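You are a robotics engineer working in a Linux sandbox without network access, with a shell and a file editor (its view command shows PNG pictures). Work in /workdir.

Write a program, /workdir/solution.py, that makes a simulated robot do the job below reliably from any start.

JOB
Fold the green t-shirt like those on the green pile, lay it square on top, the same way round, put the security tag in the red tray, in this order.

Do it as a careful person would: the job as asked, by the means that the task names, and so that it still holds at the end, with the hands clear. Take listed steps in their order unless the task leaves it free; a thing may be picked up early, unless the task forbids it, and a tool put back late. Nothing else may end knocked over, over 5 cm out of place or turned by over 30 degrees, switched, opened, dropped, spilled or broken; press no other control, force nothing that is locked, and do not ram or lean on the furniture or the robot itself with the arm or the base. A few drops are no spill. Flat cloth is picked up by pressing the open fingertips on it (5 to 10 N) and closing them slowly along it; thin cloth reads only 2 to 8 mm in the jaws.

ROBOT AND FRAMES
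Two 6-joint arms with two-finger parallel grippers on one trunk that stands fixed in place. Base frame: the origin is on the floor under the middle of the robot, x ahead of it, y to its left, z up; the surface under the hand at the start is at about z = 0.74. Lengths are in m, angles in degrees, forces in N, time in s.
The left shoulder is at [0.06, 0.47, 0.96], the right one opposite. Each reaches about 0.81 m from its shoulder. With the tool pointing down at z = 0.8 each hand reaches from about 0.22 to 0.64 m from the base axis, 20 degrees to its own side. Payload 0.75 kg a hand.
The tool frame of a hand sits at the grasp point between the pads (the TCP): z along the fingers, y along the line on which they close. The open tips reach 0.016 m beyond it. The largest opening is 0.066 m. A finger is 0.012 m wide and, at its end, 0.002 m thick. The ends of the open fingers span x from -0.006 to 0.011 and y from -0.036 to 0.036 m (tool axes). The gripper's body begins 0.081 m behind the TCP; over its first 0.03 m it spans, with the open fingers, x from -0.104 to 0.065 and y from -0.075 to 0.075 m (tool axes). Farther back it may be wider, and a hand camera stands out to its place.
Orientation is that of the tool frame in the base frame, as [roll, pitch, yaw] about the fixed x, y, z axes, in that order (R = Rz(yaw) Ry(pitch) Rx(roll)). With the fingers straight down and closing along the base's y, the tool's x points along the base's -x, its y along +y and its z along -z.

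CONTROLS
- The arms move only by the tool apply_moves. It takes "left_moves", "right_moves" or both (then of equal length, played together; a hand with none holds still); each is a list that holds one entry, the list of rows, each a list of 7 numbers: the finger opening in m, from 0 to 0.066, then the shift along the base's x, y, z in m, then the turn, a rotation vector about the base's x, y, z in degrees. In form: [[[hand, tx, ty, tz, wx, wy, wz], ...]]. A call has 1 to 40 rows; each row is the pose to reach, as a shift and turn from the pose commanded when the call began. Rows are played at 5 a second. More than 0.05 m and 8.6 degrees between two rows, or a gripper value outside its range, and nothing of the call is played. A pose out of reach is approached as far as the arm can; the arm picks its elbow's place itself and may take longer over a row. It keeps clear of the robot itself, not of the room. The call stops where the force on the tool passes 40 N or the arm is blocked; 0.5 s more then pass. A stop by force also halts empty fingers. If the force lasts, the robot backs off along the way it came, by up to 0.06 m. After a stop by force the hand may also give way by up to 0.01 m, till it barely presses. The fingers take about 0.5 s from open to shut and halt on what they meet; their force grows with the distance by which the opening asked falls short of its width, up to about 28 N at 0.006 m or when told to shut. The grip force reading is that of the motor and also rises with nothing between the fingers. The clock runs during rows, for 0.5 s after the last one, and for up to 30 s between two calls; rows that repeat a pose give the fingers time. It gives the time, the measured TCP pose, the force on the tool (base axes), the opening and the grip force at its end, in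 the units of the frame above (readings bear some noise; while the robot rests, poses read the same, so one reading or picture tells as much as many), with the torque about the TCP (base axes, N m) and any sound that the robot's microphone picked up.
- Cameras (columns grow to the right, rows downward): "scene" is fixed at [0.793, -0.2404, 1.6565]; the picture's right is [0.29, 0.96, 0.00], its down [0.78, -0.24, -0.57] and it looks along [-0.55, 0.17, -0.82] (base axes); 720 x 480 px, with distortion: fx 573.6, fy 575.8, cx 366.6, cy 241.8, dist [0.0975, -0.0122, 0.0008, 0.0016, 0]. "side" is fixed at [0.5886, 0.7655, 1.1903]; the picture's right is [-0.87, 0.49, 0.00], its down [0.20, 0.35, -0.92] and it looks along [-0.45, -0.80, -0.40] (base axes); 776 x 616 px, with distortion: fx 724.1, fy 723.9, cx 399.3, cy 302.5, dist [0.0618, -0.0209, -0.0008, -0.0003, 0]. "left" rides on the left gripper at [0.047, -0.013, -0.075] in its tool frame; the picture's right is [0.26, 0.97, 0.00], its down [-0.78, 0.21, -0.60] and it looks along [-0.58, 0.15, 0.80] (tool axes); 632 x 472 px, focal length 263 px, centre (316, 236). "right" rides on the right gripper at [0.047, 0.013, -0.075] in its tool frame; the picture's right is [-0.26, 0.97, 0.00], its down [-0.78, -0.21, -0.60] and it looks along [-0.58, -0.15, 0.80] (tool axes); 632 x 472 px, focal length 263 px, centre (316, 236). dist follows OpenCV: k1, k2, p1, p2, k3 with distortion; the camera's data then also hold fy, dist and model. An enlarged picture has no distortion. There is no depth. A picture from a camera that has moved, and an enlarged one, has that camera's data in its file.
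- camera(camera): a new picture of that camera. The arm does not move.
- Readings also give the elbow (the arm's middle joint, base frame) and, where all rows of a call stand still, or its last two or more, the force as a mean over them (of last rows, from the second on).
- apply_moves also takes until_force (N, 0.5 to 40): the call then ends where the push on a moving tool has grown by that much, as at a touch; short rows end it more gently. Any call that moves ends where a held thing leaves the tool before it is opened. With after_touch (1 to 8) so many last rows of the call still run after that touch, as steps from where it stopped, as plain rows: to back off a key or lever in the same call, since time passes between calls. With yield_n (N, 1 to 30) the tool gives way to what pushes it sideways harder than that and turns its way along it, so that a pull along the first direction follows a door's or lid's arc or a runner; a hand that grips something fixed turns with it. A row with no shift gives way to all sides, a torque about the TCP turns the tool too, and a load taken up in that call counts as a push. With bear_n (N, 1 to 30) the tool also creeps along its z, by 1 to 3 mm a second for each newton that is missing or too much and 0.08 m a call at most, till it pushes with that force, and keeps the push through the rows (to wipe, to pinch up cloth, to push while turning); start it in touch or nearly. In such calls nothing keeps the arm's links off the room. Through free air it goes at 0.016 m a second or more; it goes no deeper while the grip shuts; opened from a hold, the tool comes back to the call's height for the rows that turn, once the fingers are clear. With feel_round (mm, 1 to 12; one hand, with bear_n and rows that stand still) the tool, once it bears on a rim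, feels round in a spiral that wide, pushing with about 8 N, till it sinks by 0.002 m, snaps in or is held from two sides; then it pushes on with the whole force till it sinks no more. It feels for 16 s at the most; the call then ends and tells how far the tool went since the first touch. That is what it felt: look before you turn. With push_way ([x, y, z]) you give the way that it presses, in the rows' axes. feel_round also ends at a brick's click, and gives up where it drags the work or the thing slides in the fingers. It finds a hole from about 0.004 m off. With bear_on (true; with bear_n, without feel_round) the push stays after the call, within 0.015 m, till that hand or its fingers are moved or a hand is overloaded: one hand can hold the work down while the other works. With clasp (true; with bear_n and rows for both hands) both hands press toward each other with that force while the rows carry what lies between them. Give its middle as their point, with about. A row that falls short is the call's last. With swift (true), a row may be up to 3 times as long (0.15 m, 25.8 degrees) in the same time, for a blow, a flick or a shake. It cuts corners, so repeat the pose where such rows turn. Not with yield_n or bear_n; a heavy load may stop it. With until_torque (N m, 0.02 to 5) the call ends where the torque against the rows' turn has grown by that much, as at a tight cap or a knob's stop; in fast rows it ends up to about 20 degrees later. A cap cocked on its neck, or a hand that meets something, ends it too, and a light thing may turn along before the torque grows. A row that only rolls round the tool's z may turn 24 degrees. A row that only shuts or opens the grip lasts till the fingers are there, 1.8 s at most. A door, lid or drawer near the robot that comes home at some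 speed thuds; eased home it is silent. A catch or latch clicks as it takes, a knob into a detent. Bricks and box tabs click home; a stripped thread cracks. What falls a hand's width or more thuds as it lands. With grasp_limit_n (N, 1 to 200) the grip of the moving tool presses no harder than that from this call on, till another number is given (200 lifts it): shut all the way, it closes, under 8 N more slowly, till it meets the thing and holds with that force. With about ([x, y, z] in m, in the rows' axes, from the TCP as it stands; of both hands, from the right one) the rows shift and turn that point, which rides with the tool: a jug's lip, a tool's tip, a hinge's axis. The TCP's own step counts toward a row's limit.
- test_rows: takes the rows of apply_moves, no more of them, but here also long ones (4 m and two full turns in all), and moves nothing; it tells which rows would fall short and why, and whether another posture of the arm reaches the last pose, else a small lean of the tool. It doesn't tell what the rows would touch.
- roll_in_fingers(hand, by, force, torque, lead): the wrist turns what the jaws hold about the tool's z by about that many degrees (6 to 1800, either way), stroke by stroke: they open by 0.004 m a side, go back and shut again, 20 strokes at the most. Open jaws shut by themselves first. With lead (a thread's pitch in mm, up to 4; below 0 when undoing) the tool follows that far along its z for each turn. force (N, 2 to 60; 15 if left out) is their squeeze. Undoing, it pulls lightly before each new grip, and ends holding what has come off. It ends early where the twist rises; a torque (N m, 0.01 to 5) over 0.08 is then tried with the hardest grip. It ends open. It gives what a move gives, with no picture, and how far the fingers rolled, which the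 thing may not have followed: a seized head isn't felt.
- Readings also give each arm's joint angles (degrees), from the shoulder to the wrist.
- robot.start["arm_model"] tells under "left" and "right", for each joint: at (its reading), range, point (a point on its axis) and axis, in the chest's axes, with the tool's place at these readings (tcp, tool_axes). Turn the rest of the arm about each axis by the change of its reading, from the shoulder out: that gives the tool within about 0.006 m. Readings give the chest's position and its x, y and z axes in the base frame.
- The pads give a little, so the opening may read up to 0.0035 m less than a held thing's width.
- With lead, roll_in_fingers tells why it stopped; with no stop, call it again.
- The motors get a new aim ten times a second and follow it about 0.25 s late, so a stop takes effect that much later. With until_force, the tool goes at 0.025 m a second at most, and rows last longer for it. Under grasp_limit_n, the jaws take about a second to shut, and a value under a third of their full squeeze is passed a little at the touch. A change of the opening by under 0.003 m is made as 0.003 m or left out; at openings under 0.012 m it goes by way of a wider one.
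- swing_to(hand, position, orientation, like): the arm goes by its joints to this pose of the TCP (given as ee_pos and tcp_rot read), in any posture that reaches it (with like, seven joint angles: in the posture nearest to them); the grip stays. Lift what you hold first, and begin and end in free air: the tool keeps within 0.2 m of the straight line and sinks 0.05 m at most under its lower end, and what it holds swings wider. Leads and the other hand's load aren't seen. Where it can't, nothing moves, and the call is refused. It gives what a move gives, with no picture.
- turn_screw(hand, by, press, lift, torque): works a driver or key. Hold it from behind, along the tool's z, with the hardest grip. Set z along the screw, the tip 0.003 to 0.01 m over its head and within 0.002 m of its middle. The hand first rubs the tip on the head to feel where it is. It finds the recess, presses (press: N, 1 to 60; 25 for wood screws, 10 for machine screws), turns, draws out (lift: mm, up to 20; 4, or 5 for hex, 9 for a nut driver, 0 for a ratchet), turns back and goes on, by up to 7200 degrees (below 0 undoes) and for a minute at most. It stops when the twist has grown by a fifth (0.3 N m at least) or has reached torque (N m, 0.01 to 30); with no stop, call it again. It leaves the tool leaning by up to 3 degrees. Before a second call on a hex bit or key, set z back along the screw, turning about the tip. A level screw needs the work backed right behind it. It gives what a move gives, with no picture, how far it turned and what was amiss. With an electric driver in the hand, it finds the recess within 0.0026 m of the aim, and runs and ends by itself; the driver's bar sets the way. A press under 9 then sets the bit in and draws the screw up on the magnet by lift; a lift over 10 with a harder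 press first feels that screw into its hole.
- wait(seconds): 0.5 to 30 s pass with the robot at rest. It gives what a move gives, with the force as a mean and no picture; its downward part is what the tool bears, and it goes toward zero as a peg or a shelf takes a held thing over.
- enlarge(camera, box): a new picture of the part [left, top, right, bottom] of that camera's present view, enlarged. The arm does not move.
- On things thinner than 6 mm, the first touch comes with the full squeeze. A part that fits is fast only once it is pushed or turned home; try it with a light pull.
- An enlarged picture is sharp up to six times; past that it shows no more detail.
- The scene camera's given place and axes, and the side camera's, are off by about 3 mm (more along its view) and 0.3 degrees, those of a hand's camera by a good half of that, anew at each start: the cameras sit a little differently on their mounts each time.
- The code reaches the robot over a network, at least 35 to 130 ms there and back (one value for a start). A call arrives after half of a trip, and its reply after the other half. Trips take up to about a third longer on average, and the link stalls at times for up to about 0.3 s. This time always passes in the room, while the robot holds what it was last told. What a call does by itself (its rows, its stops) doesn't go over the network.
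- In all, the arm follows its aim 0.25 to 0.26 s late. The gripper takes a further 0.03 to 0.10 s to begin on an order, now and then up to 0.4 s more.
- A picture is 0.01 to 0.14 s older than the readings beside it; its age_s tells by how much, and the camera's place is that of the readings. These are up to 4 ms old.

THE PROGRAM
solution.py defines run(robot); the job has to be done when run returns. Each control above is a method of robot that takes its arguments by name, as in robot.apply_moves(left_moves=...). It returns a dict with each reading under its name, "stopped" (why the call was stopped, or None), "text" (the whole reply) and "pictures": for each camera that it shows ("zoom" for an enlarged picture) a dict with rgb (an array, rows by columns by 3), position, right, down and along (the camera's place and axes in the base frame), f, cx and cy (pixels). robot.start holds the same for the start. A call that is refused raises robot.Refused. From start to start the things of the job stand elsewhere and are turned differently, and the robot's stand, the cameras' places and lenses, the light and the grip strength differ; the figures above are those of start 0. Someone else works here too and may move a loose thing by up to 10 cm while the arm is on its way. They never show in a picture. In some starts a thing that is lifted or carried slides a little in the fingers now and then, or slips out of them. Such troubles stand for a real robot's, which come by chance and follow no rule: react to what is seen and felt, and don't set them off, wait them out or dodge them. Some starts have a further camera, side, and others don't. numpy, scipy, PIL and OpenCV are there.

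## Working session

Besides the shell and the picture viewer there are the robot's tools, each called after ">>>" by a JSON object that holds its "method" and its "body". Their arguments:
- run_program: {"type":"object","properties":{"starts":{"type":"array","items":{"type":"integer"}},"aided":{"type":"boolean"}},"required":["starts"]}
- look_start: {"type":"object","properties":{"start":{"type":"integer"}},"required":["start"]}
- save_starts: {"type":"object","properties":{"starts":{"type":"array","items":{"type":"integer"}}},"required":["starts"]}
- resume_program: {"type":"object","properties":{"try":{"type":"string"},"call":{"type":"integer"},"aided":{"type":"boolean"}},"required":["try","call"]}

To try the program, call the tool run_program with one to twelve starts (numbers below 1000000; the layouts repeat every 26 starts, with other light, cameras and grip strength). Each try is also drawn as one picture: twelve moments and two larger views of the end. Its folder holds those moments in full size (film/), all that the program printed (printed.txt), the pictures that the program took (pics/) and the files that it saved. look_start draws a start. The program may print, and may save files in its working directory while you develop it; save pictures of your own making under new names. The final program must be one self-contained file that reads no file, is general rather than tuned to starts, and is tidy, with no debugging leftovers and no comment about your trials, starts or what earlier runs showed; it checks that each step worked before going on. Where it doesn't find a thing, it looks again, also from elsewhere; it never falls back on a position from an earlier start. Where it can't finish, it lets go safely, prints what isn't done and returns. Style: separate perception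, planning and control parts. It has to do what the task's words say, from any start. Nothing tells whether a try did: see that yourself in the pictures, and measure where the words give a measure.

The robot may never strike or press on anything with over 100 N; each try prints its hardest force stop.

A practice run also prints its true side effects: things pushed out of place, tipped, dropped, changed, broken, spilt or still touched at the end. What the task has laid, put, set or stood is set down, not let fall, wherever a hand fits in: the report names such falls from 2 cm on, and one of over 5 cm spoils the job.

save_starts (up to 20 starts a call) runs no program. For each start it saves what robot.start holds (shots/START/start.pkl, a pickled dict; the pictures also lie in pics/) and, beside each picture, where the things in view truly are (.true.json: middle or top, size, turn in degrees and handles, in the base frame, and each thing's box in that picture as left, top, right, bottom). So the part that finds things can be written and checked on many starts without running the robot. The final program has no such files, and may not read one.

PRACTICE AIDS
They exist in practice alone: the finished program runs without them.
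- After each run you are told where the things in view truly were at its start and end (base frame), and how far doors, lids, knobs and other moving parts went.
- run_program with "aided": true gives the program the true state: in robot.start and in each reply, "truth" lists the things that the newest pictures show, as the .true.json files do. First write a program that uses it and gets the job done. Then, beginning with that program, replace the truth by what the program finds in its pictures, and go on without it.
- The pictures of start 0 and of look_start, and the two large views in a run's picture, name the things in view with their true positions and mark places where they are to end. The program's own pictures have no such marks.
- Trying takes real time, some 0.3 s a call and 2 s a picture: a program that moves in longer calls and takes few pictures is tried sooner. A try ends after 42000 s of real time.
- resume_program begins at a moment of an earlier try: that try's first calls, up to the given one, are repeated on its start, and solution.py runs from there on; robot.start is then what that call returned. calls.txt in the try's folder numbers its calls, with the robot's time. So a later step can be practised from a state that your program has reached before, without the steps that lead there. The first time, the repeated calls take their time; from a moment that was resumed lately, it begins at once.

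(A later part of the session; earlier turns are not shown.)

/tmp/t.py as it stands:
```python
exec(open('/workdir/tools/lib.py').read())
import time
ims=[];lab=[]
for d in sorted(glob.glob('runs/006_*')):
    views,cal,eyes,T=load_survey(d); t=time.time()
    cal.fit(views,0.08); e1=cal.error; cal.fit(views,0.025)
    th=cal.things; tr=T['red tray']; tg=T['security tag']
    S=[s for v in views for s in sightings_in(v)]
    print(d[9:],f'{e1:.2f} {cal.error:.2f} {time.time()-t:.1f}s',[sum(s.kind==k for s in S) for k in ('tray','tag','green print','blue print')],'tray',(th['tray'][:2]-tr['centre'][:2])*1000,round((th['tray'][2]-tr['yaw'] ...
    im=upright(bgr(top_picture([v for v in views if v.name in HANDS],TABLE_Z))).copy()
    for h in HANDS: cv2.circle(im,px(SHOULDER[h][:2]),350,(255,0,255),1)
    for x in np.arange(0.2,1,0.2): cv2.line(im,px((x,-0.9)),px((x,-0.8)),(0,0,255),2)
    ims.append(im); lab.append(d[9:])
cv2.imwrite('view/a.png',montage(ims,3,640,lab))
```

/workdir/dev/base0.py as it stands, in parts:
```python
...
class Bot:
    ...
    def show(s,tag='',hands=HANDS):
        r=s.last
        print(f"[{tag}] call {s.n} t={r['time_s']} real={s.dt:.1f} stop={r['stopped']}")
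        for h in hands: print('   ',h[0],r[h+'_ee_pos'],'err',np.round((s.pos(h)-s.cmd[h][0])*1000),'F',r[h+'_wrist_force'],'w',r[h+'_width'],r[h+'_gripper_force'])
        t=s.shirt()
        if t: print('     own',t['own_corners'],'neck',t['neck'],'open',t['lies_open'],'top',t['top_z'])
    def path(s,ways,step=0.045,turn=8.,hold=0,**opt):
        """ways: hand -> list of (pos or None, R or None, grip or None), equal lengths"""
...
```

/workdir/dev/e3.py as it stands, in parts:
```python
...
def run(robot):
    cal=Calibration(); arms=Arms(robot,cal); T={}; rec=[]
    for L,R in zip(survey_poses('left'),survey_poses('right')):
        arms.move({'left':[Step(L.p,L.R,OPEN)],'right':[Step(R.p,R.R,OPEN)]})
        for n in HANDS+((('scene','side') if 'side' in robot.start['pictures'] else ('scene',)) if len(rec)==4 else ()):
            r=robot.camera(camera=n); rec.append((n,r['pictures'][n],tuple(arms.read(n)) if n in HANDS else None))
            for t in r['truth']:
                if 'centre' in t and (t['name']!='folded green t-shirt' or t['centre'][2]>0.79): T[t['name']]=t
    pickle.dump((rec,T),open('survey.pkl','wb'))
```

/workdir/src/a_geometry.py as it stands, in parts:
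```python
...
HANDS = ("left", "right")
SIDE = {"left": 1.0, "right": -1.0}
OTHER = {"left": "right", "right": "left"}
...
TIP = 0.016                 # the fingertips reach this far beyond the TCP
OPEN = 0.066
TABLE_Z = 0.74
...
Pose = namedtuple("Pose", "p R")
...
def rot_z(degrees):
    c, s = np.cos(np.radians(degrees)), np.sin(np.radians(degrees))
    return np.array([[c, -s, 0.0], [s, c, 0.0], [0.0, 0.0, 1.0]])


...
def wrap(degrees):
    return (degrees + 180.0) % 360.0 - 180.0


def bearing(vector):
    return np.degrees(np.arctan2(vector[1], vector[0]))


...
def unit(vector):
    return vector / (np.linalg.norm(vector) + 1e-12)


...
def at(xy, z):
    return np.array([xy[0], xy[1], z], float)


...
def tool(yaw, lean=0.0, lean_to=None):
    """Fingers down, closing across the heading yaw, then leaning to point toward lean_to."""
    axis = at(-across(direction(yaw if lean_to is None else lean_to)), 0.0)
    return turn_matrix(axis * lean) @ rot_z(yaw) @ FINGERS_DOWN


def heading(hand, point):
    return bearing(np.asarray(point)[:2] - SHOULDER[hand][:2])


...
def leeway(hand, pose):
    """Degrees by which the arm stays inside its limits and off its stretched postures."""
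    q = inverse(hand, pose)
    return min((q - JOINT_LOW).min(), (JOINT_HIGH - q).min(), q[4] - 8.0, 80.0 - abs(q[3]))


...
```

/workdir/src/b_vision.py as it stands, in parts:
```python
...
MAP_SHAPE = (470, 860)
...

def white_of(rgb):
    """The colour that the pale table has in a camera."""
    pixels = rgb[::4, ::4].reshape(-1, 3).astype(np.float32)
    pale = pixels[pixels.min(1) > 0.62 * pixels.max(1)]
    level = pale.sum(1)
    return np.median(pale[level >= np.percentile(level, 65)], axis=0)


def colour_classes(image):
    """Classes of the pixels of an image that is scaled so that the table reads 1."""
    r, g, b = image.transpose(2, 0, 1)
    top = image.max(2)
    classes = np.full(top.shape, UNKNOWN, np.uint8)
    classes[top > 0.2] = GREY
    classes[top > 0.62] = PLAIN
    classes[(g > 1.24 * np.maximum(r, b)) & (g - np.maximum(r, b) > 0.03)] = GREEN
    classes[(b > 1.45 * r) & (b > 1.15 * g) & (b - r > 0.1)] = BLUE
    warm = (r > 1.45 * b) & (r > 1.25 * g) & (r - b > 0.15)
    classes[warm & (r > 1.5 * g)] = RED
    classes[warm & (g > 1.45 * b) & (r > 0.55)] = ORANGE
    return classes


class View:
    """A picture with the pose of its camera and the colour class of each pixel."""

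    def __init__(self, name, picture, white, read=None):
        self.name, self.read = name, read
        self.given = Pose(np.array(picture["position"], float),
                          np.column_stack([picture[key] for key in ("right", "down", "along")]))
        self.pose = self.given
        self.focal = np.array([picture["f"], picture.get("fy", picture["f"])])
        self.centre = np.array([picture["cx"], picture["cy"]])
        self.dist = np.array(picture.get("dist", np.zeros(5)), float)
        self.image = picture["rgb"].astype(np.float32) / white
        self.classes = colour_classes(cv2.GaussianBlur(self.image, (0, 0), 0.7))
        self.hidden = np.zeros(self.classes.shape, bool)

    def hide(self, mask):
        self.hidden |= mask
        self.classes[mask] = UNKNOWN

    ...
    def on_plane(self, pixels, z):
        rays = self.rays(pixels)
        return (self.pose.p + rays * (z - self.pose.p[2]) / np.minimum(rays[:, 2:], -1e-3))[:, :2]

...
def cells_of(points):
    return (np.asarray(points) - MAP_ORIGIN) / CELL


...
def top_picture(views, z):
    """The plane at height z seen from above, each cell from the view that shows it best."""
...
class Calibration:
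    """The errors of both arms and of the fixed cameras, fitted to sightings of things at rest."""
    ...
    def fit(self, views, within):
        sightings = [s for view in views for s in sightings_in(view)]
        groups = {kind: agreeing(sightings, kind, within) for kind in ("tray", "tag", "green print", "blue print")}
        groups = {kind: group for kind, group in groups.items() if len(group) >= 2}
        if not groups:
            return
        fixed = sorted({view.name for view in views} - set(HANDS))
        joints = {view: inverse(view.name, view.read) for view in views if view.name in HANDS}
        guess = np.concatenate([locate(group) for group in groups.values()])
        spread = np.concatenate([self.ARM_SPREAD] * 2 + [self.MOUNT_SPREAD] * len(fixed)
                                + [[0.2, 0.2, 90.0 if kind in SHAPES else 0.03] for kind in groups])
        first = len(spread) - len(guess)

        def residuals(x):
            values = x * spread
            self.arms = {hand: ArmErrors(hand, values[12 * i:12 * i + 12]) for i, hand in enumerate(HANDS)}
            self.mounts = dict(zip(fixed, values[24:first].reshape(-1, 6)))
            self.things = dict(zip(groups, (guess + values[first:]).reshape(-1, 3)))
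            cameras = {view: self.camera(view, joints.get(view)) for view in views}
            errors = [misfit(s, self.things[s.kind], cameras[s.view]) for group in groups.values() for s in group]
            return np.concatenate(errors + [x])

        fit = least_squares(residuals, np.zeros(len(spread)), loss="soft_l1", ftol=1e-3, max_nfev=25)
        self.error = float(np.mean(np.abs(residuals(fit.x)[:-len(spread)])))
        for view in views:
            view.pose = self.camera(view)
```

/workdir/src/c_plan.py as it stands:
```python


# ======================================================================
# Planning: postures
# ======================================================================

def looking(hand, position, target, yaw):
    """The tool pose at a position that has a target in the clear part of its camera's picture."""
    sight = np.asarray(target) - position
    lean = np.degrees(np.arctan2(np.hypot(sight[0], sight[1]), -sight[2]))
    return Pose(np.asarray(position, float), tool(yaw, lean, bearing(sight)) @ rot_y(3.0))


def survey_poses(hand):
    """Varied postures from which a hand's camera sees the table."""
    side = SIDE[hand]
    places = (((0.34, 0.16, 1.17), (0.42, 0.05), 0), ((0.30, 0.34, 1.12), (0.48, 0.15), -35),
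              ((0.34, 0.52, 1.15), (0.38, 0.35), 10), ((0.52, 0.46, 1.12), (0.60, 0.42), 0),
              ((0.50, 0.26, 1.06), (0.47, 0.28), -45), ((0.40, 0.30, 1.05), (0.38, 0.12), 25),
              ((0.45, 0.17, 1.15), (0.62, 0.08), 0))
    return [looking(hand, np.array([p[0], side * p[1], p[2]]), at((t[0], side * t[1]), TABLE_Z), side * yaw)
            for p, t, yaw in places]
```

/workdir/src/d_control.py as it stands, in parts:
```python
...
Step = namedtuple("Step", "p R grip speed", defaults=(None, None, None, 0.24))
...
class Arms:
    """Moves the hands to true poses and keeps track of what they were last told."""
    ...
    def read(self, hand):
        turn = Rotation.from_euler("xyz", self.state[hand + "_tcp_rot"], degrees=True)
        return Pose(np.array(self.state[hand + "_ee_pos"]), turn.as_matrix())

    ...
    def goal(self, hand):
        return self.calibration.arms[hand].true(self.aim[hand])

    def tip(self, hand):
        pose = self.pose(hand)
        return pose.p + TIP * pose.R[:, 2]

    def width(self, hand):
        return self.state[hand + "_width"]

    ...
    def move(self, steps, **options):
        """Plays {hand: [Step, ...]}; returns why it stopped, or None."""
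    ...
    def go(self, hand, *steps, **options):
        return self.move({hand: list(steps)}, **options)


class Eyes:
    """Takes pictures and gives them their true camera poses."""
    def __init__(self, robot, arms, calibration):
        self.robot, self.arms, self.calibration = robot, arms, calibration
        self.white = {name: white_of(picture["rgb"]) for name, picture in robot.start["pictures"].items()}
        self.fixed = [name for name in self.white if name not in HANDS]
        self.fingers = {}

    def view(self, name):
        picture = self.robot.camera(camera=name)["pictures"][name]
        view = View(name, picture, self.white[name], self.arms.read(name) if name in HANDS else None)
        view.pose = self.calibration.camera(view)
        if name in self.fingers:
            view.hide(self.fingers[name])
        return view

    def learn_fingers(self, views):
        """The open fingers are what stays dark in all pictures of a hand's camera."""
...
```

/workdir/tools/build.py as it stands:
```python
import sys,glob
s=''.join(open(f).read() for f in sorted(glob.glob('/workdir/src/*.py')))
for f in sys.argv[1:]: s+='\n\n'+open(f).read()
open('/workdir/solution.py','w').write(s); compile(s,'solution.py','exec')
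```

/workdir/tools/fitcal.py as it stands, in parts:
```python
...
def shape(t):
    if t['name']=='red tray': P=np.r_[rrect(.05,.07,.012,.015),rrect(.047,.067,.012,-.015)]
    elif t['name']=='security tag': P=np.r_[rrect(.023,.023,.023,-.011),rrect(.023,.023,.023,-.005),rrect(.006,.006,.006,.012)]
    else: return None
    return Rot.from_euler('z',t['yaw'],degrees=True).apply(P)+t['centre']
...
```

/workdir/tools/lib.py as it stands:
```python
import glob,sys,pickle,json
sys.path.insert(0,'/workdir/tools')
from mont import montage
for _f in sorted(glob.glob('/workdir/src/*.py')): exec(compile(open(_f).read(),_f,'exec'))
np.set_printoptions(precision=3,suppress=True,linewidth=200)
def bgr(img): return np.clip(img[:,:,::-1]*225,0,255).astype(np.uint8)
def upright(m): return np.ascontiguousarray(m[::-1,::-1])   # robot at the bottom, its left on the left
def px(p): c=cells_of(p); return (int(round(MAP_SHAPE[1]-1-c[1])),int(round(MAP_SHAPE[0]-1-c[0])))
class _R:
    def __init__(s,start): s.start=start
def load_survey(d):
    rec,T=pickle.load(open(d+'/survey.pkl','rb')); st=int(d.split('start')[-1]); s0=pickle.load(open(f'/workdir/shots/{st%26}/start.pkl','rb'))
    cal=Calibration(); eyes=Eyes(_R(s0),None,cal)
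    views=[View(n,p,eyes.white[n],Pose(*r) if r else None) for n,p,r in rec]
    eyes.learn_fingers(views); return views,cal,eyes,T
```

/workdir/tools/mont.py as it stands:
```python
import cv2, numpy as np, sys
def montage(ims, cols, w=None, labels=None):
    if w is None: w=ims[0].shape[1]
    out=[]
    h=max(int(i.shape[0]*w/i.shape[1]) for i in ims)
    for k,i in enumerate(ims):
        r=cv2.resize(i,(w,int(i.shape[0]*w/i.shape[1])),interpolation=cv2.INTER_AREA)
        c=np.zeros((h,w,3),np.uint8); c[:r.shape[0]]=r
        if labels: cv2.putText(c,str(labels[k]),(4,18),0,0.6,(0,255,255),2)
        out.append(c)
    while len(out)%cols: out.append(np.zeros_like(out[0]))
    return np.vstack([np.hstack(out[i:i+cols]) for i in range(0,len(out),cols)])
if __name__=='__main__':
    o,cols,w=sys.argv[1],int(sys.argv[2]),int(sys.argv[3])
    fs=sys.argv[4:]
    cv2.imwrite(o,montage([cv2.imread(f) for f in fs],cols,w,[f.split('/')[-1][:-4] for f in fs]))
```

View /workdir/view/a.png

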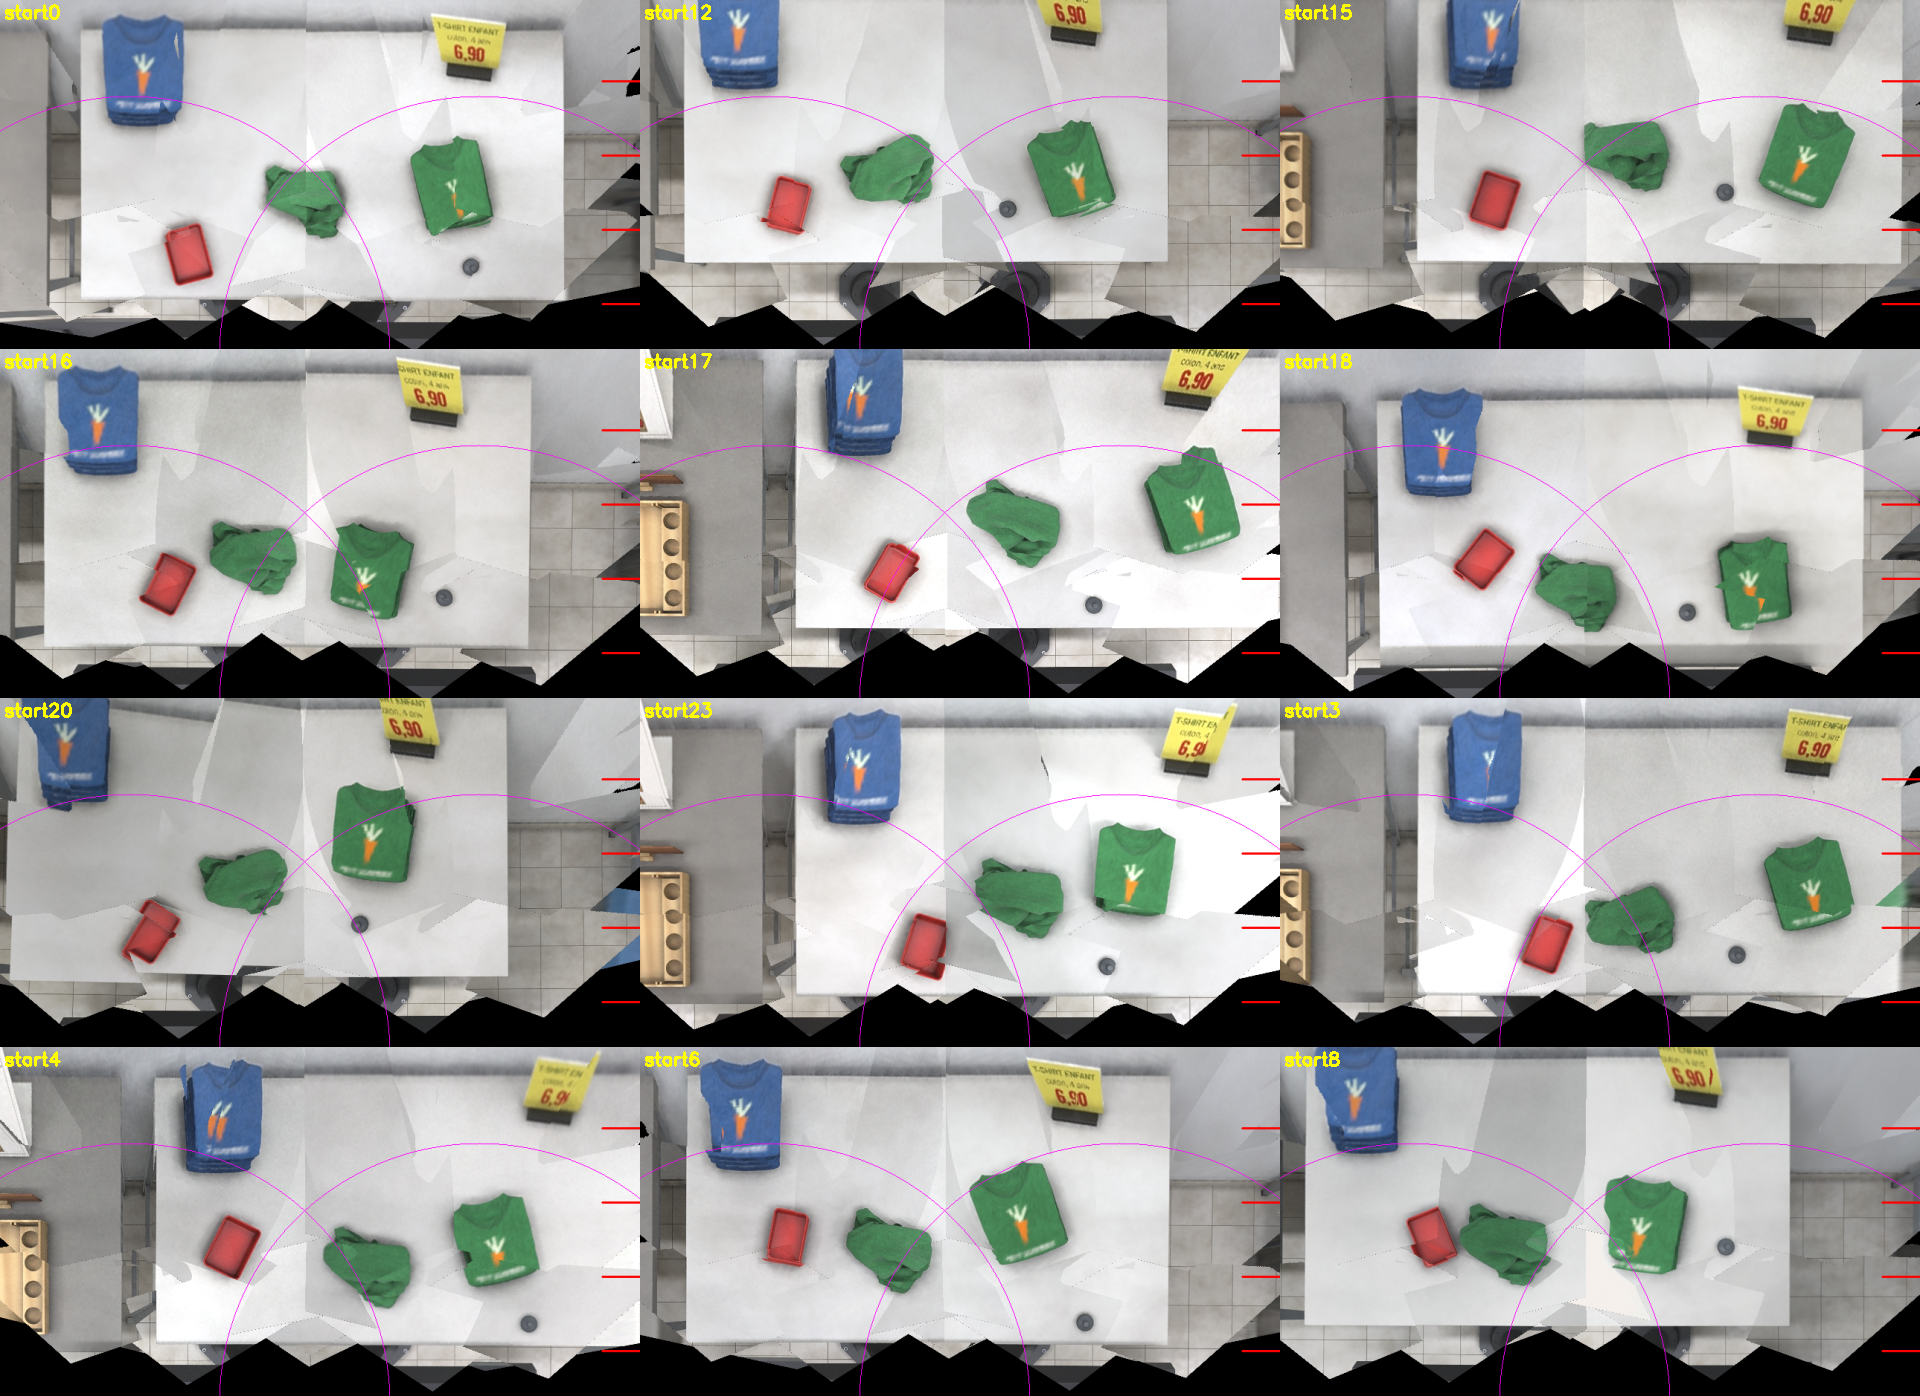

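```bash
cd /workdir; python3 - <<'E'
s=open('src/b_vision.py').read()
a=s.index("def white_of(rgb):"); b=s.index("def colour_classes")
s=s[:a]+s[b:]
s=s.replace("def __init__(self, name, picture, white, read=None):","def __init__(self, name, picture, read=None):")
s=s.replace("""        self.image = picture["rgb"].astype(np.float32) / white
""","""        self.image = picture["rgb"].astype(np.float32) / self.white(picture["rgb"])
""")
s=s.replace("""    def hide(self, mask):""",'''    def white(self, rgb):
        """The colour that the pale table has in this picture."""
        pixels = np.indices(rgb.shape[:2])[::-1, ::6, ::6].reshape(2, -1).T
        colours = rgb[pixels[:, 1], pixels[:, 0]].astype(np.float32) + 1.0
        spots = self.on_plane(pixels.astype(float), TABLE_Z)
        pale = (colours.min(1) > 0.62 * colours.max(1)) & (colours.max(1) > 0.45 * np.percentile(colours, 99.5))
        on_table = pale & (np.abs(spots - [0.6, -0.05]) < [0.3, 0.55]).all(1)
        colours = colours[on_table if on_table.sum() > 100 else pale] if pale.sum() > 20 else np.full((1, 3), 200.0)
        level = colours.sum(1)
        return np.median(colours[level >= np.percentile(level, 40)], axis=0).astype(np.float32)

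    def hide(self, mask):''')
s=s.replace("""        fit = least_squares(residuals, np.zeros(len(spread)), loss="soft_l1", ftol=1e-3, max_nfev=25)
        self.error = float(np.mean(np.abs(residuals(fit.x)[:-len(spread)])))
""","""        x = np.zeros(len(spread))
        for loss, scale in (("soft_l1", 15.0), ("soft_l1", 3.0), ("cauchy", 2.0)):
            x = least_squares(residuals, x, loss=loss, f_scale=scale, ftol=1e-3, max_nfev=10).x
        self.error = float(np.mean(np.abs(residuals(x)[:-len(spread)])))
""")
open('src/b_vision.py','w').write(s)
s=open('src/d_control.py').read()
s=s.replace("""        self.white = {name: white_of(picture["rgb"]) for name, picture in robot.start["pictures"].items()}
        self.fixed = [name for name in self.white if name not in HANDS]
""","""        self.fixed = [name for name in ("scene", "side") if name in robot.start["pictures"]]
""").replace("View(name, picture, self.white[name], ","View(name, picture, ")
open('src/d_control.py','w').write(s)
s=open('tools/lib.py').read().replace("View(n,p,eyes.white[n],","View(n,p,")
open('tools/lib.py','w').write(s)
E
sed -i 's/cal.fit(views,0.08); e1=cal.error; cal.fit(views,0.025)/cal.fit(views,0.09); e1=0/' /tmp/t.py; python3 /tmp/t.py
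cat >> src/c_plan.py <<'E'


def tip_pose(tip, R):
    return Pose(np.asarray(tip, float) - TIP * R[:, 2], R)


def pinch_posture(hand, spot, closing=None, slack=90.0, z=TABLE_Z, most_lean=45.0):
    """(cost, yaw, lean) that puts both fingertips on a spot, closing within slack of a heading; or None."""
    outward = heading(hand, spot)
    closing = outward + 90.0 if closing is None else closing
    options = []
    for yaw in outward + np.arange(-120.0, 120.1, 10.0):
        off = abs((yaw - closing) % 180.0 - 90.0)
        if off > slack + 5.0:
            continue
        for lean in np.arange(-30.0, most_lean + 0.1, 5.0):
            options.append((abs(lean - 5.0) / 20.0 + off / max(slack, 20.0) + abs(yaw - outward) / 150.0, yaw, lean))
    for cost, yaw, lean in sorted(options):
        R = tool(yaw, lean)
        if min(leeway(hand, tip_pose(at(spot, height), R)) for height in (z - 0.004, z + 0.06)) > 1.0:
            return cost, yaw, lean
    return None


def carrying(hand, tip, yaw, lean):
    """The tool pose with its fingertips at a point, at or near a yaw and a lean, as the reach allows."""
    outward = heading(hand, tip)
    options = sorted((abs(more) + abs(tilt) * 0.7, more, tilt) for more in (0, 15, 30, 45, 60)
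                     for tilt in np.arange(-40.0, 100.0, 5.0))
    for _, more, tilt in options:
        turned = yaw + np.clip(wrap(outward - yaw), -more, more)
        pose = tip_pose(tip, tool(turned, lean + tilt))
        if leeway(hand, pose) > 2.0:
            return pose
    return None
E
cat > dev/dbg.py <<'E'
import pickle, time
np.set_printoptions(precision=3, suppress=True, linewidth=200)
class Spy:
    def __init__(s,robot):
        s.r=robot; s.start=robot.start; s.Refused=robot.Refused; s.n=0; s.truth=robot.start.get('truth'); s.t0=time.time(); s.time=robot.start.get('time_s',0)
    def __getattr__(s,name):
        def f(**k):
            r=getattr(s.r,name)(**k); s.n+=1
            if r.get('truth'): s.truth=r['truth']
            s.time=r.get('time_s',s.time); s.last=r
            if r.get('stopped'): trace('STOP',name,r['stopped'])
            return r
        return f
    def shirt(s):
        for t in s.truth or []:
            if t['name']=='green t-shirt': s._s=t
        return getattr(s,'_s',None)
SPY=None
def trace(*a):
    with open('trace.txt','a') as f: print(f'[{SPY.n} {SPY.time:.0f}s {time.time()-SPY.t0:.0f}r]',*a,file=f)
def spy(robot):
    global SPY; SPY=Spy(robot); return SPY
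def state(tag,arms):
    t=SPY.shirt()
    trace(tag,*[f"{h[0]}{arms.tip(h)} w{arms.width(h)*1000:.1f}/{arms.state[h+'_gripper_force']:.0f} Fz{arms.state[h+'_wrist_force'][2]}" for h in HANDS],
      *(['\n      own',*t['own_corners'],'neck',t['neck'],'open',t['lies_open'],'top',t['top_z']] if t else []))
def bgr(img): return np.clip(img[:,:,::-1]*225,0,255).astype(np.uint8)
def upright(m): return np.ascontiguousarray(m[::-1,::-1])
def px(p): c=cells_of(p); return (int(round(MAP_SHAPE[1]-1-c[1])),int(round(MAP_SHAPE[0]-1-c[0])))
NSHOT=[0]
def shot(tag,views,marks=(),lines=()):
    im=upright(bgr(top_picture([v for v in views if v.name in HANDS] or views,TABLE_Z+0.005))).copy(); t=SPY.shirt()
    if t:
        for i,c in enumerate(t['own_corners']+[t['neck']]): cv2.putText(im,'0123n'[i],np.array(px(c[:2]))+[-4,4],0,0.4,(255,0,255),1)
    for m in marks: cv2.circle(im,px(m[:2]),4,(0,0,255),1)
    for l in lines: cv2.polylines(im,[np.array([px(p) for p in l])],True,(255,0,0),1)
    NSHOT[0]+=1; name=f'm{SPY.n:03d}_{tag}'
    cv2.imwrite(name+'.png',im)
    pickle.dump(([(v.name,cv2.imencode('.jpg',np.clip(v.image*200,0,255).astype(np.uint8),[1,97,cv2.IMWRITE_JPEG_SAMPLING_FACTOR,cv2.IMWRITE_JPEG_SAMPLING_FACTOR_444])[1],np.packbits(v.hidden),tuple(v.pose),v.focal,v.centre,v.dist) for v in views],t),open(name+'.pkl','wb'))
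E
cat > dev/common.py <<'E'
def begin(robot):
    robot=spy(robot); cal=Calibration(); arms=Arms(robot,cal); eyes=Eyes(robot,arms,cal); views=[]
    for k,(L,R) in enumerate(zip(survey_poses('left'),survey_poses('right'))):
        arms.move({'left':[Step(L.p,L.R,OPEN)],'right':[Step(R.p,R.R,OPEN)]})
        views+=[eyes.view(n) for n in HANDS+(tuple(eyes.fixed) if k==3 else ())]
    eyes.learn_fingers(views); cal.fit(views,0.09)
    trace('cal',cal.error,[cal.arms[h].values.tolist() for h in HANDS]); shot('start',views)
    return robot,cal,arms,eyes,views
def S(pose,grip=None,speed=0.24): return Step(pose.p,pose.R,grip,speed)
def pinch(arms,jobs,opening=0.05,force=6):
    """jobs: hand -> (spot,yaw,lean)"""
    arms.move({h:[S(tip_pose(at(s,max(arms.tip(h)[2],TABLE_Z+0.1)*0+TABLE_Z+0.1),tool(y,l)),opening),S(tip_pose(at(s,TABLE_Z+0.04),tool(y,l)))] for h,(s,y,l) in jobs.items()})
    arms.move({h:[S(tip_pose(at(s,TABLE_Z+0.003),tool(y,l)),None,0.12)] for h,(s,y,l) in jobs.items()}); state('down',arms)
    arms.move({h:[Step(grip=g*opening) for g in (1,1,0.75,0.5,0.25,0,0)] for h in jobs},bear_n=force,push_way=[0,0,-1]); state('pinched',arms)
def overview(arms,eyes,tag,hands=HANDS,cy=0.0):
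    views=[]
    for px_,tx in ((0.32,0.36),(0.42,0.56),(0.47,0.74)):
        arms.move({h:[Step(p=arms.goal(h).p*[1,1,0]+[0,0,max(arms.goal(h).p[2],0.9)]),S(looking(h,np.array([px_,cy+SIDE[h]*0.2,1.12]),at((tx,cy+SIDE[h]*0.12),TABLE_Z),0),OPEN)] for h in hands})
        views+=[eyes.view(h) for h in hands]
    views+=[eyes.view('scene')]; shot(tag,views); state(tag,arms); return views
E
cat > dev/e4.py <<'E'
def run(robot):
    robot,cal,arms,eyes,views=begin(robot)
    t=robot.shirt(); c=np.array(t['centre']); oc=np.array(t['own_corners'])
    ang=bearing(oc[2]-oc[0])-85.6; g=(c+rot_z(ang)@[0.062,0.085,0])[:2]
    h='left' if g[1]>-0.02 else 'right'; o=OTHER[h]; sd=SIDE[h]
    P=looking(o,np.array([0.33,-sd*0.33,1.1]),at((0.45,-sd*0.2),TABLE_Z),0); arms.go(o,S(P))
    _,yaw,lean=pinch_posture(h,g)
    pinch(arms,{h:(g,yaw,lean)})
    X=0.46
    C=lambda hh,p,l=30: carrying(hh,np.array(p,float),heading(hh,p),l)
    arms.go(h,S(C(h,at(g,0.9))),S(C(h,(X,-sd*0.1,1.23))),S(C(h,(X,-sd*0.12,1.19))),S(C(h,(X,sd*0.05,0.98))),S(C(h,(X,sd*0.3,0.80)))); state('laid',arms)
    shot('line',[eyes.view(o),eyes.view('scene')])
    oc=np.array(robot.shirt()['own_corners']); g=oc[3][:2]; g=g+0.015*unit(np.array(robot.shirt()['neck'][:2])-g)
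    _,yaw,lean=pinch_posture(o,g)
    pinch(arms,{o:(g,yaw,lean)})
    W=0.22
    def both(*ps): arms.move({k:[S(C(k,(x,SIDE[k]*w,z))) for x,w,z in ps] for k in HANDS})
    both((0.46,W-0.02,0.95),(0.5,W-0.02,1.2),(0.55,W,1.2)); state('hang',arms); eyes.view('scene'); eyes.view('side')
    both((0.72,W,1.2),(0.72,W,1.1),(0.58,W,0.93),(0.33,W,0.76)); state('spread',arms)
    arms.move({k:[Step(grip=0.04),Step(),Step(p=arms.goal(k).p+[0,0,0.1])] for k in HANDS})
    overview(arms,eyes,'flat')
E
python3 tools/build.py dev/dbg.py dev/common.py dev/e4.py
```

```text
start0 0.00 0.33 3.8s [7, 10, 6, 1] tray [-1.167  0.792] 0.0 tag [-3.584 -0.05 ] [ 0.469 -0.404  0.796] [ 0.7 -0.1 -0.2 -2.6 -0.4  1.2] [-1.9 -0.7 -0.2  5.8  1.6 -1.2]
start12 0.00 0.27 3.4s [9, 13, 7, 1] tray [-2.759 -1.349] -1.1 tag [-2.373 -1.612] [ 0.508 -0.352  0.795] [ 0.8  0.  -0.4 -2.3  1.4  0.7] [ 0.7  0.2  0.1 -2.5  0.5 -1.2]
start15 0.00 0.33 3.5s [12, 20, 5, 0] tray [-0.28   0.213] -0.6 tag [-4.521 -1.274] [ 0.547 -0.561  0.796] [-0.1  0.1 -0.   0.4  0.   4.5] [-0.6 -0.5  0.4  0.   1.9  0.6]
start16 0.00 0.74 3.9s [7, 7, 8, 1] tray [0.932 2.604] -0.1 tag [-1.744 -0.476] [ 0.378 -0.171  0.797] [-0.  -0.7  0.8  0.1 -1.3 -2.3] [-0.8  0.2 -1.   1.6  2.7  2.1]
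start17 0.00 0.39 2.5s [9, 8, 1, 1] tray [2.057 1.017] -0.6 tag [ 2.227 -0.937] None [-0.5 -0.1  0.   1.5 -0.5  0.7] [-0.2 -0.8  0.5 -0.5 -0.4  2.5]
start18 0.00 0.37 3.1s [12, 10, 2, 1] tray [-4.177  2.843] 1.0 tag [-3.358  0.36 ] [ 0.347 -0.455  0.796] [ 0.7  0.  -0.  -0.7  1.5 -3.5] [-0.3 -0.6  0.5  1.3  0.9 -2.2]
start20 0.00 7.84 3.0s [7, 9, 9, 1] tray [-0.778  0.396] -0.3 tag [2.544 1.974] [ 0.592 -0.189  0.797] [ 1.7 -0.1 -0.7 -4.9  0.8 -1.8] [-0.5 -0.2 -0.1  1.8 -0.7 -1.1]
start23 0.00 0.28 2.9s [10, 11, 4, 1] tray [-1.647 -0.633] -0.1 tag [ 0.079 -1.492] [ 0.497 -0.493  0.798] [-0.9 -0.3 -0.2  2.3  0.7  1.4] [-0.1 -0.3  0.   1.1 -0.3  0.5]
start3 0.00 0.29 2.8s [9, 10, 0, 0] tray [ 2.145 -1.445] 0.1 tag [ 2.019 -1.866] None [ 1.5 -0.3 -0.5 -4.   0.5 -1.6] [-0.6 -0.1  0.   1.6 -1.1 -2. ]
start4 0.00 4.11 3.4s [12, 13, 5, 1] tray [1.43  0.976] -0.3 tag [  91.62  1326.572] [ 0.445 -0.513  0.795] [ 1.7  0.1 -0.1 -4.  -0.2  2.8] [-0.4 -0.6  0.5  0.1  0.7 -0.3]
start6 0.00 0.43 3.7s [12, 13, 8, 1] tray [ 6.271 -4.801] -0.6 tag [0.775 0.53 ] [ 0.518 -0.22   0.796] [ 0.7  0.3 -0.9 -3.6 -1.2  0.5] [-0.4 -0.1 -0.6  0.8  1.4 -0.2]
start8 0.00 0.45 3.5s [11, 13, 7, 0] tray [2.759 2.299] 0.1 tag [ 1.781 -0.668] [ 0.489 -0.161  0.796] [-1.4  0.3 -0.6  3.6 -1.  -0.8] [ 0.3 -0.3  0.3 -1.1 -0.8 -1.6]
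```

>>> {"method": "run_program", "body": {"starts": [0,18,25,4], "aided": true}}

```text
start 0: the program ran to its end; ended at 61 s after 48 calls; force stops 0; side effects: none; picture: runs/007_start0/film.png
truly, at the start (base frame, m): green t-shirt middle [0.485, 0.009, 0.768], its own corners (two of the hem, then the upper outer ends) [[0.538, -0.048, 0.742], [0.448, -0.013, 0.741], [0.547, 0.069, 0.741], [0.531, 0.026, 0.777]], the middle of its top edge [0.521, 0.035, 0.769], 22% lying open; security tag middle [0.309, -0.448, 0.751], turned 12.0 degrees; red tray top [0.339, 0.314, 0.744], turned 105.0 degrees; red tray middle [0.339, 0.314, 0.755], turned -75.0 degrees; folded green t-shirt middle [0.516, -0.397, 0.792], turned -78.0 degrees
truly, at the end (base frame, m): green t-shirt middle [0.402, 0.012, 0.745], its own corners (two of the hem, then the upper outer ends) [[0.607, -0.098, 0.742], [0.547, 0.203, 0.75], [0.356, 0.223, 0.751], [0.34, -0.243, 0.748]], the middle of its top edge [0.438, -0.014, 0.747], 66% lying open; security tag middle [0.309, -0.448, 0.751], turned 12.0 degrees; red tray top [0.339, 0.314, 0.744], turned 105.0 degrees; folded green t-shirt middle [0.516, -0.397, 0.792], turned -78.0 degrees; folded green t-shirt middle [0.523, -0.399, 0.771], turned -77.0 degrees; red tray middle [0.339, 0.314, 0.755], turned -75.0 degrees; folded green t-shirt middle [0.527, -0.391, 0.75], turned -79.0 degrees

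start 18: the program ran to its end; ended at 55 s after 48 calls; force stops 0; side effects: none; picture: runs/007_start18/film.png
truly, at the start (base frame, m): green t-shirt middle [0.373, 0.032, 0.768], its own corners (two of the hem, then the upper outer ends) [[0.418, -0.032, 0.742], [0.334, 0.016, 0.741], [0.444, 0.083, 0.741], [0.422, 0.043, 0.777]], the middle of its top edge [0.413, 0.053, 0.769], 22% lying open; security tag middle [0.314, -0.277, 0.751], turned 151.0 degrees; red tray top [0.454, 0.27, 0.744], turned 51.0 degrees; red tray middle [0.454, 0.27, 0.755], turned -129.0 degrees; folded green t-shirt middle [0.395, -0.454, 0.792], turned -84.0 degrees; folded green t-shirt middle [0.401, -0.455, 0.771], turned -83.0 degrees; folded green t-shirt middle [0.406, -0.45, 0.75], turned -85.0 degrees
truly, at the end (base frame, m): green t-shirt middle [0.396, 0.056, 0.747], its own corners (two of the hem, then the upper outer ends) [[0.579, -0.096, 0.742], [0.563, 0.215, 0.752], [0.371, 0.265, 0.75], [0.302, -0.176, 0.757]], the middle of its top edge [0.416, 0.022, 0.748], 63% lying open; security tag middle [0.314, -0.277, 0.751], turned 151.0 degrees; red tray top [0.454, 0.27, 0.744], turned 51.0 degrees; red tray middle [0.454, 0.27, 0.755], turned -129.0 degrees; folded green t-shirt middle [0.395, -0.454, 0.792], turned -84.0 degrees; folded blue t-shirt middle [0.739, 0.386, 0.812], turned -90.0 degrees

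start 25: the program ran to its end; ended at 64 s after 48 calls; force stops 0; side effects: none; picture: runs/007_start25/film.png
truly, at the start (base frame, m): green t-shirt middle [0.445, 0.061, 0.768], its own corners (two of the hem, then the upper outer ends) [[0.504, 0.011, 0.742], [0.411, 0.036, 0.741], [0.5, 0.129, 0.741], [0.489, 0.084, 0.776]], the middle of its top edge [0.478, 0.091, 0.769], 22% lying open; security tag middle [0.318, -0.341, 0.751], turned 46.0 degrees; red tray top [0.385, 0.256, 0.744], turned 126.0 degrees; red tray middle [0.385, 0.256, 0.755], turned -54.0 degrees; folded green t-shirt middle [0.524, -0.429, 0.792], turned -118.0 degrees; folded green t-shirt middle [0.522, -0.432, 0.771], turned -116.0 degrees; folded green t-shirt middle [0.529, -0.429, 0.75], turned -119.0 degrees
truly, at the end (base frame, m): green t-shirt middle [0.389, 0.079, 0.751], its own corners (two of the hem, then the upper outer ends) [[0.551, -0.077, 0.742], [0.543, 0.239, 0.746], [0.368, 0.254, 0.745], [0.31, -0.124, 0.759]], the middle of its top edge [0.416, 0.052, 0.756], 58% lying open; security tag middle [0.318, -0.341, 0.751], turned 46.0 degrees; red tray top [0.363, 0.254, 0.744], turned 131.0 degrees; red tray middle [0.363, 0.254, 0.755], turned -49.0 degrees; folded green t-shirt middle [0.524, -0.429, 0.792], turned -118.0 degrees; folded green t-shirt middle [0.522, -0.432, 0.771], turned -116.0 degrees; folded green t-shirt middle [0.529, -0.429, 0.75], turned -119.0 degrees

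start 4: the program ran to its end; ended at 74 s after 48 calls; force stops 0; side effects: none; picture: runs/007_start4/film.png
truly, at the start (base frame, m): green t-shirt middle [0.431, -0.163, 0.768], its own corners (two of the hem, then the upper outer ends) [[0.469, -0.231, 0.742], [0.391, -0.175, 0.741], [0.507, -0.12, 0.741], [0.481, -0.157, 0.777]], the middle of its top edge [0.473, -0.147, 0.769], 22% lying open; security tag middle [0.274, -0.598, 0.751], turned 174.0 degrees; red tray top [0.476, 0.201, 0.744], turned 64.0 degrees; folded green t-shirt middle [0.489, -0.501, 0.792], turned -76.0 degrees; folded green t-shirt middle [0.495, -0.504, 0.771], turned -75.0 degrees; folded green t-shirt middle [0.499, -0.495, 0.75], turned -77.0 degrees; red tray middle [0.476, 0.201, 0.755], turned -116.0 degrees
truly, at the end (base frame, m): green t-shirt middle [0.387, -0.053, 0.747], its own corners (two of the hem, then the upper outer ends) [[0.591, 0.073, 0.751], [0.536, -0.184, 0.742], [0.311, -0.235, 0.749], [0.299, 0.188, 0.755]], the middle of its top edge [0.384, -0.026, 0.742], 65% lying open; security tag middle [0.274, -0.598, 0.751], turned 174.0 degrees; red tray top [0.476, 0.201, 0.744], turned 64.0 degrees; red tray middle [0.476, 0.201, 0.755], turned -116.0 degrees; folded blue t-shirt middle [0.79, 0.235, 0.812], turned -90.0 degrees; folded green t-shirt middle [0.489, -0.501, 0.792], turned -76.0 degrees
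```

```bash
cd /workdir; cat > tools/show.py <<'E'
"""show.py run pattern [cols] [width] [x0 x1 y0 y1]: montage of cropped top views"""
import sys,glob,cv2,numpy as np,os
sys.path.insert(0,'/workdir/tools')
from mont import montage
run,pats=sys.argv[1],sys.argv[2].split(',')
cols=int(sys.argv[3]) if len(sys.argv)>3 else 4; w=int(sys.argv[4]) if len(sys.argv)>4 else 450
x0,x1,y0,y1=map(float,sys.argv[5:9]) if len(sys.argv)>8 else (0.14,0.86,-0.45,0.45)
ims=[];lab=[]
for d in sorted(sum([glob.glob(f'/workdir/runs/{r}*' if not r[-1].isdigit() or 'start' not in r else f'/workdir/runs/{r}') for r in run.split(',')],[]),key=lambda d:(d.split('_start')[0],int(d.split('start')[-1]))):
    fs=[]
    for p in pats:
        last=p.endswith('$'); m=sorted(glob.glob(f'{d}/m???_{p.rstrip("$")}.png')); fs+=m[-1:] if last else m
    for f in sorted(set(fs)):
        im=cv2.imread(f); r=lambda x:max(0,469-int((x-0.08)/0.002)); c=lambda y:max(0,859-int((y+0.9)/0.002))
        ims.append(im[r(x1):r(x0),c(y1):c(y0)]); lab.append(d.split('start')[-1]+' '+os.path.basename(f)[1:-4])
cv2.imwrite('/workdir/view/a.png',montage(ims,cols,w,lab)); print(len(ims))
E
python3 tools/show.py 007 line,flat 4 450; grep -v "^\[.*cal" runs/007_start0/trace.txt
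```

```text
8
[26 24s 40r] down l[0.547 0.096 0.747] w50.2/0 Fz4.3 r[ 0.337 -0.326  1.088] w66.0/0 Fz3.7 
      own [0.538, -0.048, 0.742] [0.449, -0.013, 0.741] [0.549, 0.068, 0.741] [0.532, 0.027, 0.768] neck [0.521, 0.035, 0.765] open 0.22 top 0.82
[27 27s 107r] pinched l[0.545 0.09  0.746] w3.6/28 Fz9.4 r[ 0.337 -0.326  1.088] w66.0/0 Fz4.0 
      own [0.541, -0.044, 0.742] [0.451, -0.007, 0.741] [0.559, 0.078, 0.741] [0.54, 0.036, 0.769] neck [0.53, 0.045, 0.766] open 0.22 top 0.819
[28 33s 181r] laid l[0.464 0.305 0.798] w3.6/28 Fz3.3 r[ 0.337 -0.326  1.088] w66.0/0 Fz4.4 
      own [0.51, 0.032, 0.741] [0.437, 0.146, 0.742] [0.47, 0.331, 0.757] [0.399, -0.103, 0.743] neck [0.541, 0.1, 0.742] open 0.41 top 0.821
[32 37s 220r] down l[0.463 0.305 0.797] w3.6/28 Fz2.6 r[ 0.406 -0.094  0.747] w50.2/0 Fz8.1 
      own [0.51, 0.032, 0.741] [0.437, 0.146, 0.742] [0.471, 0.331, 0.756] [0.397, -0.103, 0.742] neck [0.541, 0.1, 0.742] open 0.41 top 0.82
[33 44s 296r] pinched l[0.463 0.305 0.797] w3.6/28 Fz2.1 r[ 0.405 -0.088  0.747] w4.3/5 Fz9.0 
      own [0.51, 0.032, 0.741] [0.437, 0.146, 0.742] [0.471, 0.331, 0.756] [0.4, -0.101, 0.746] neck [0.541, 0.099, 0.742] open 0.41 top 0.82
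[34 48s 331r] hang l[0.546 0.214 1.19 ] w3.6/28 Fz-8.2 r[ 0.549 -0.214  1.19 ] w4.3/5 Fz-10.4 
      own [0.56, -0.084, 0.89] [0.564, 0.198, 0.926] [0.542, 0.244, 1.148] [0.549, -0.223, 1.184] neck [0.603, 0.008, 1.092] open 0.2 top 1.212
[37 52s 385r] spread l[0.331 0.221 0.764] w3.6/28 Fz3.1 r[ 0.333 -0.221  0.763] w4.3/5 Fz3.0 
      own [0.596, -0.092, 0.742] [0.564, 0.206, 0.751] [0.367, 0.252, 0.752] [0.329, -0.232, 0.764] neck [0.428, 0.01, 0.747] open 0.63 top 0.787
[48 60s 412r] flat l[0.482 0.197 1.112] w66.0/0 Fz4.0 r[ 0.48  -0.197  1.111] w66.0/0 Fz4.4 
      own [0.607, -0.098, 0.742] [0.547, 0.203, 0.75] [0.356, 0.223, 0.751] [0.34, -0.243, 0.748] neck [0.438, -0.014, 0.747] open 0.66 top 0.762
```

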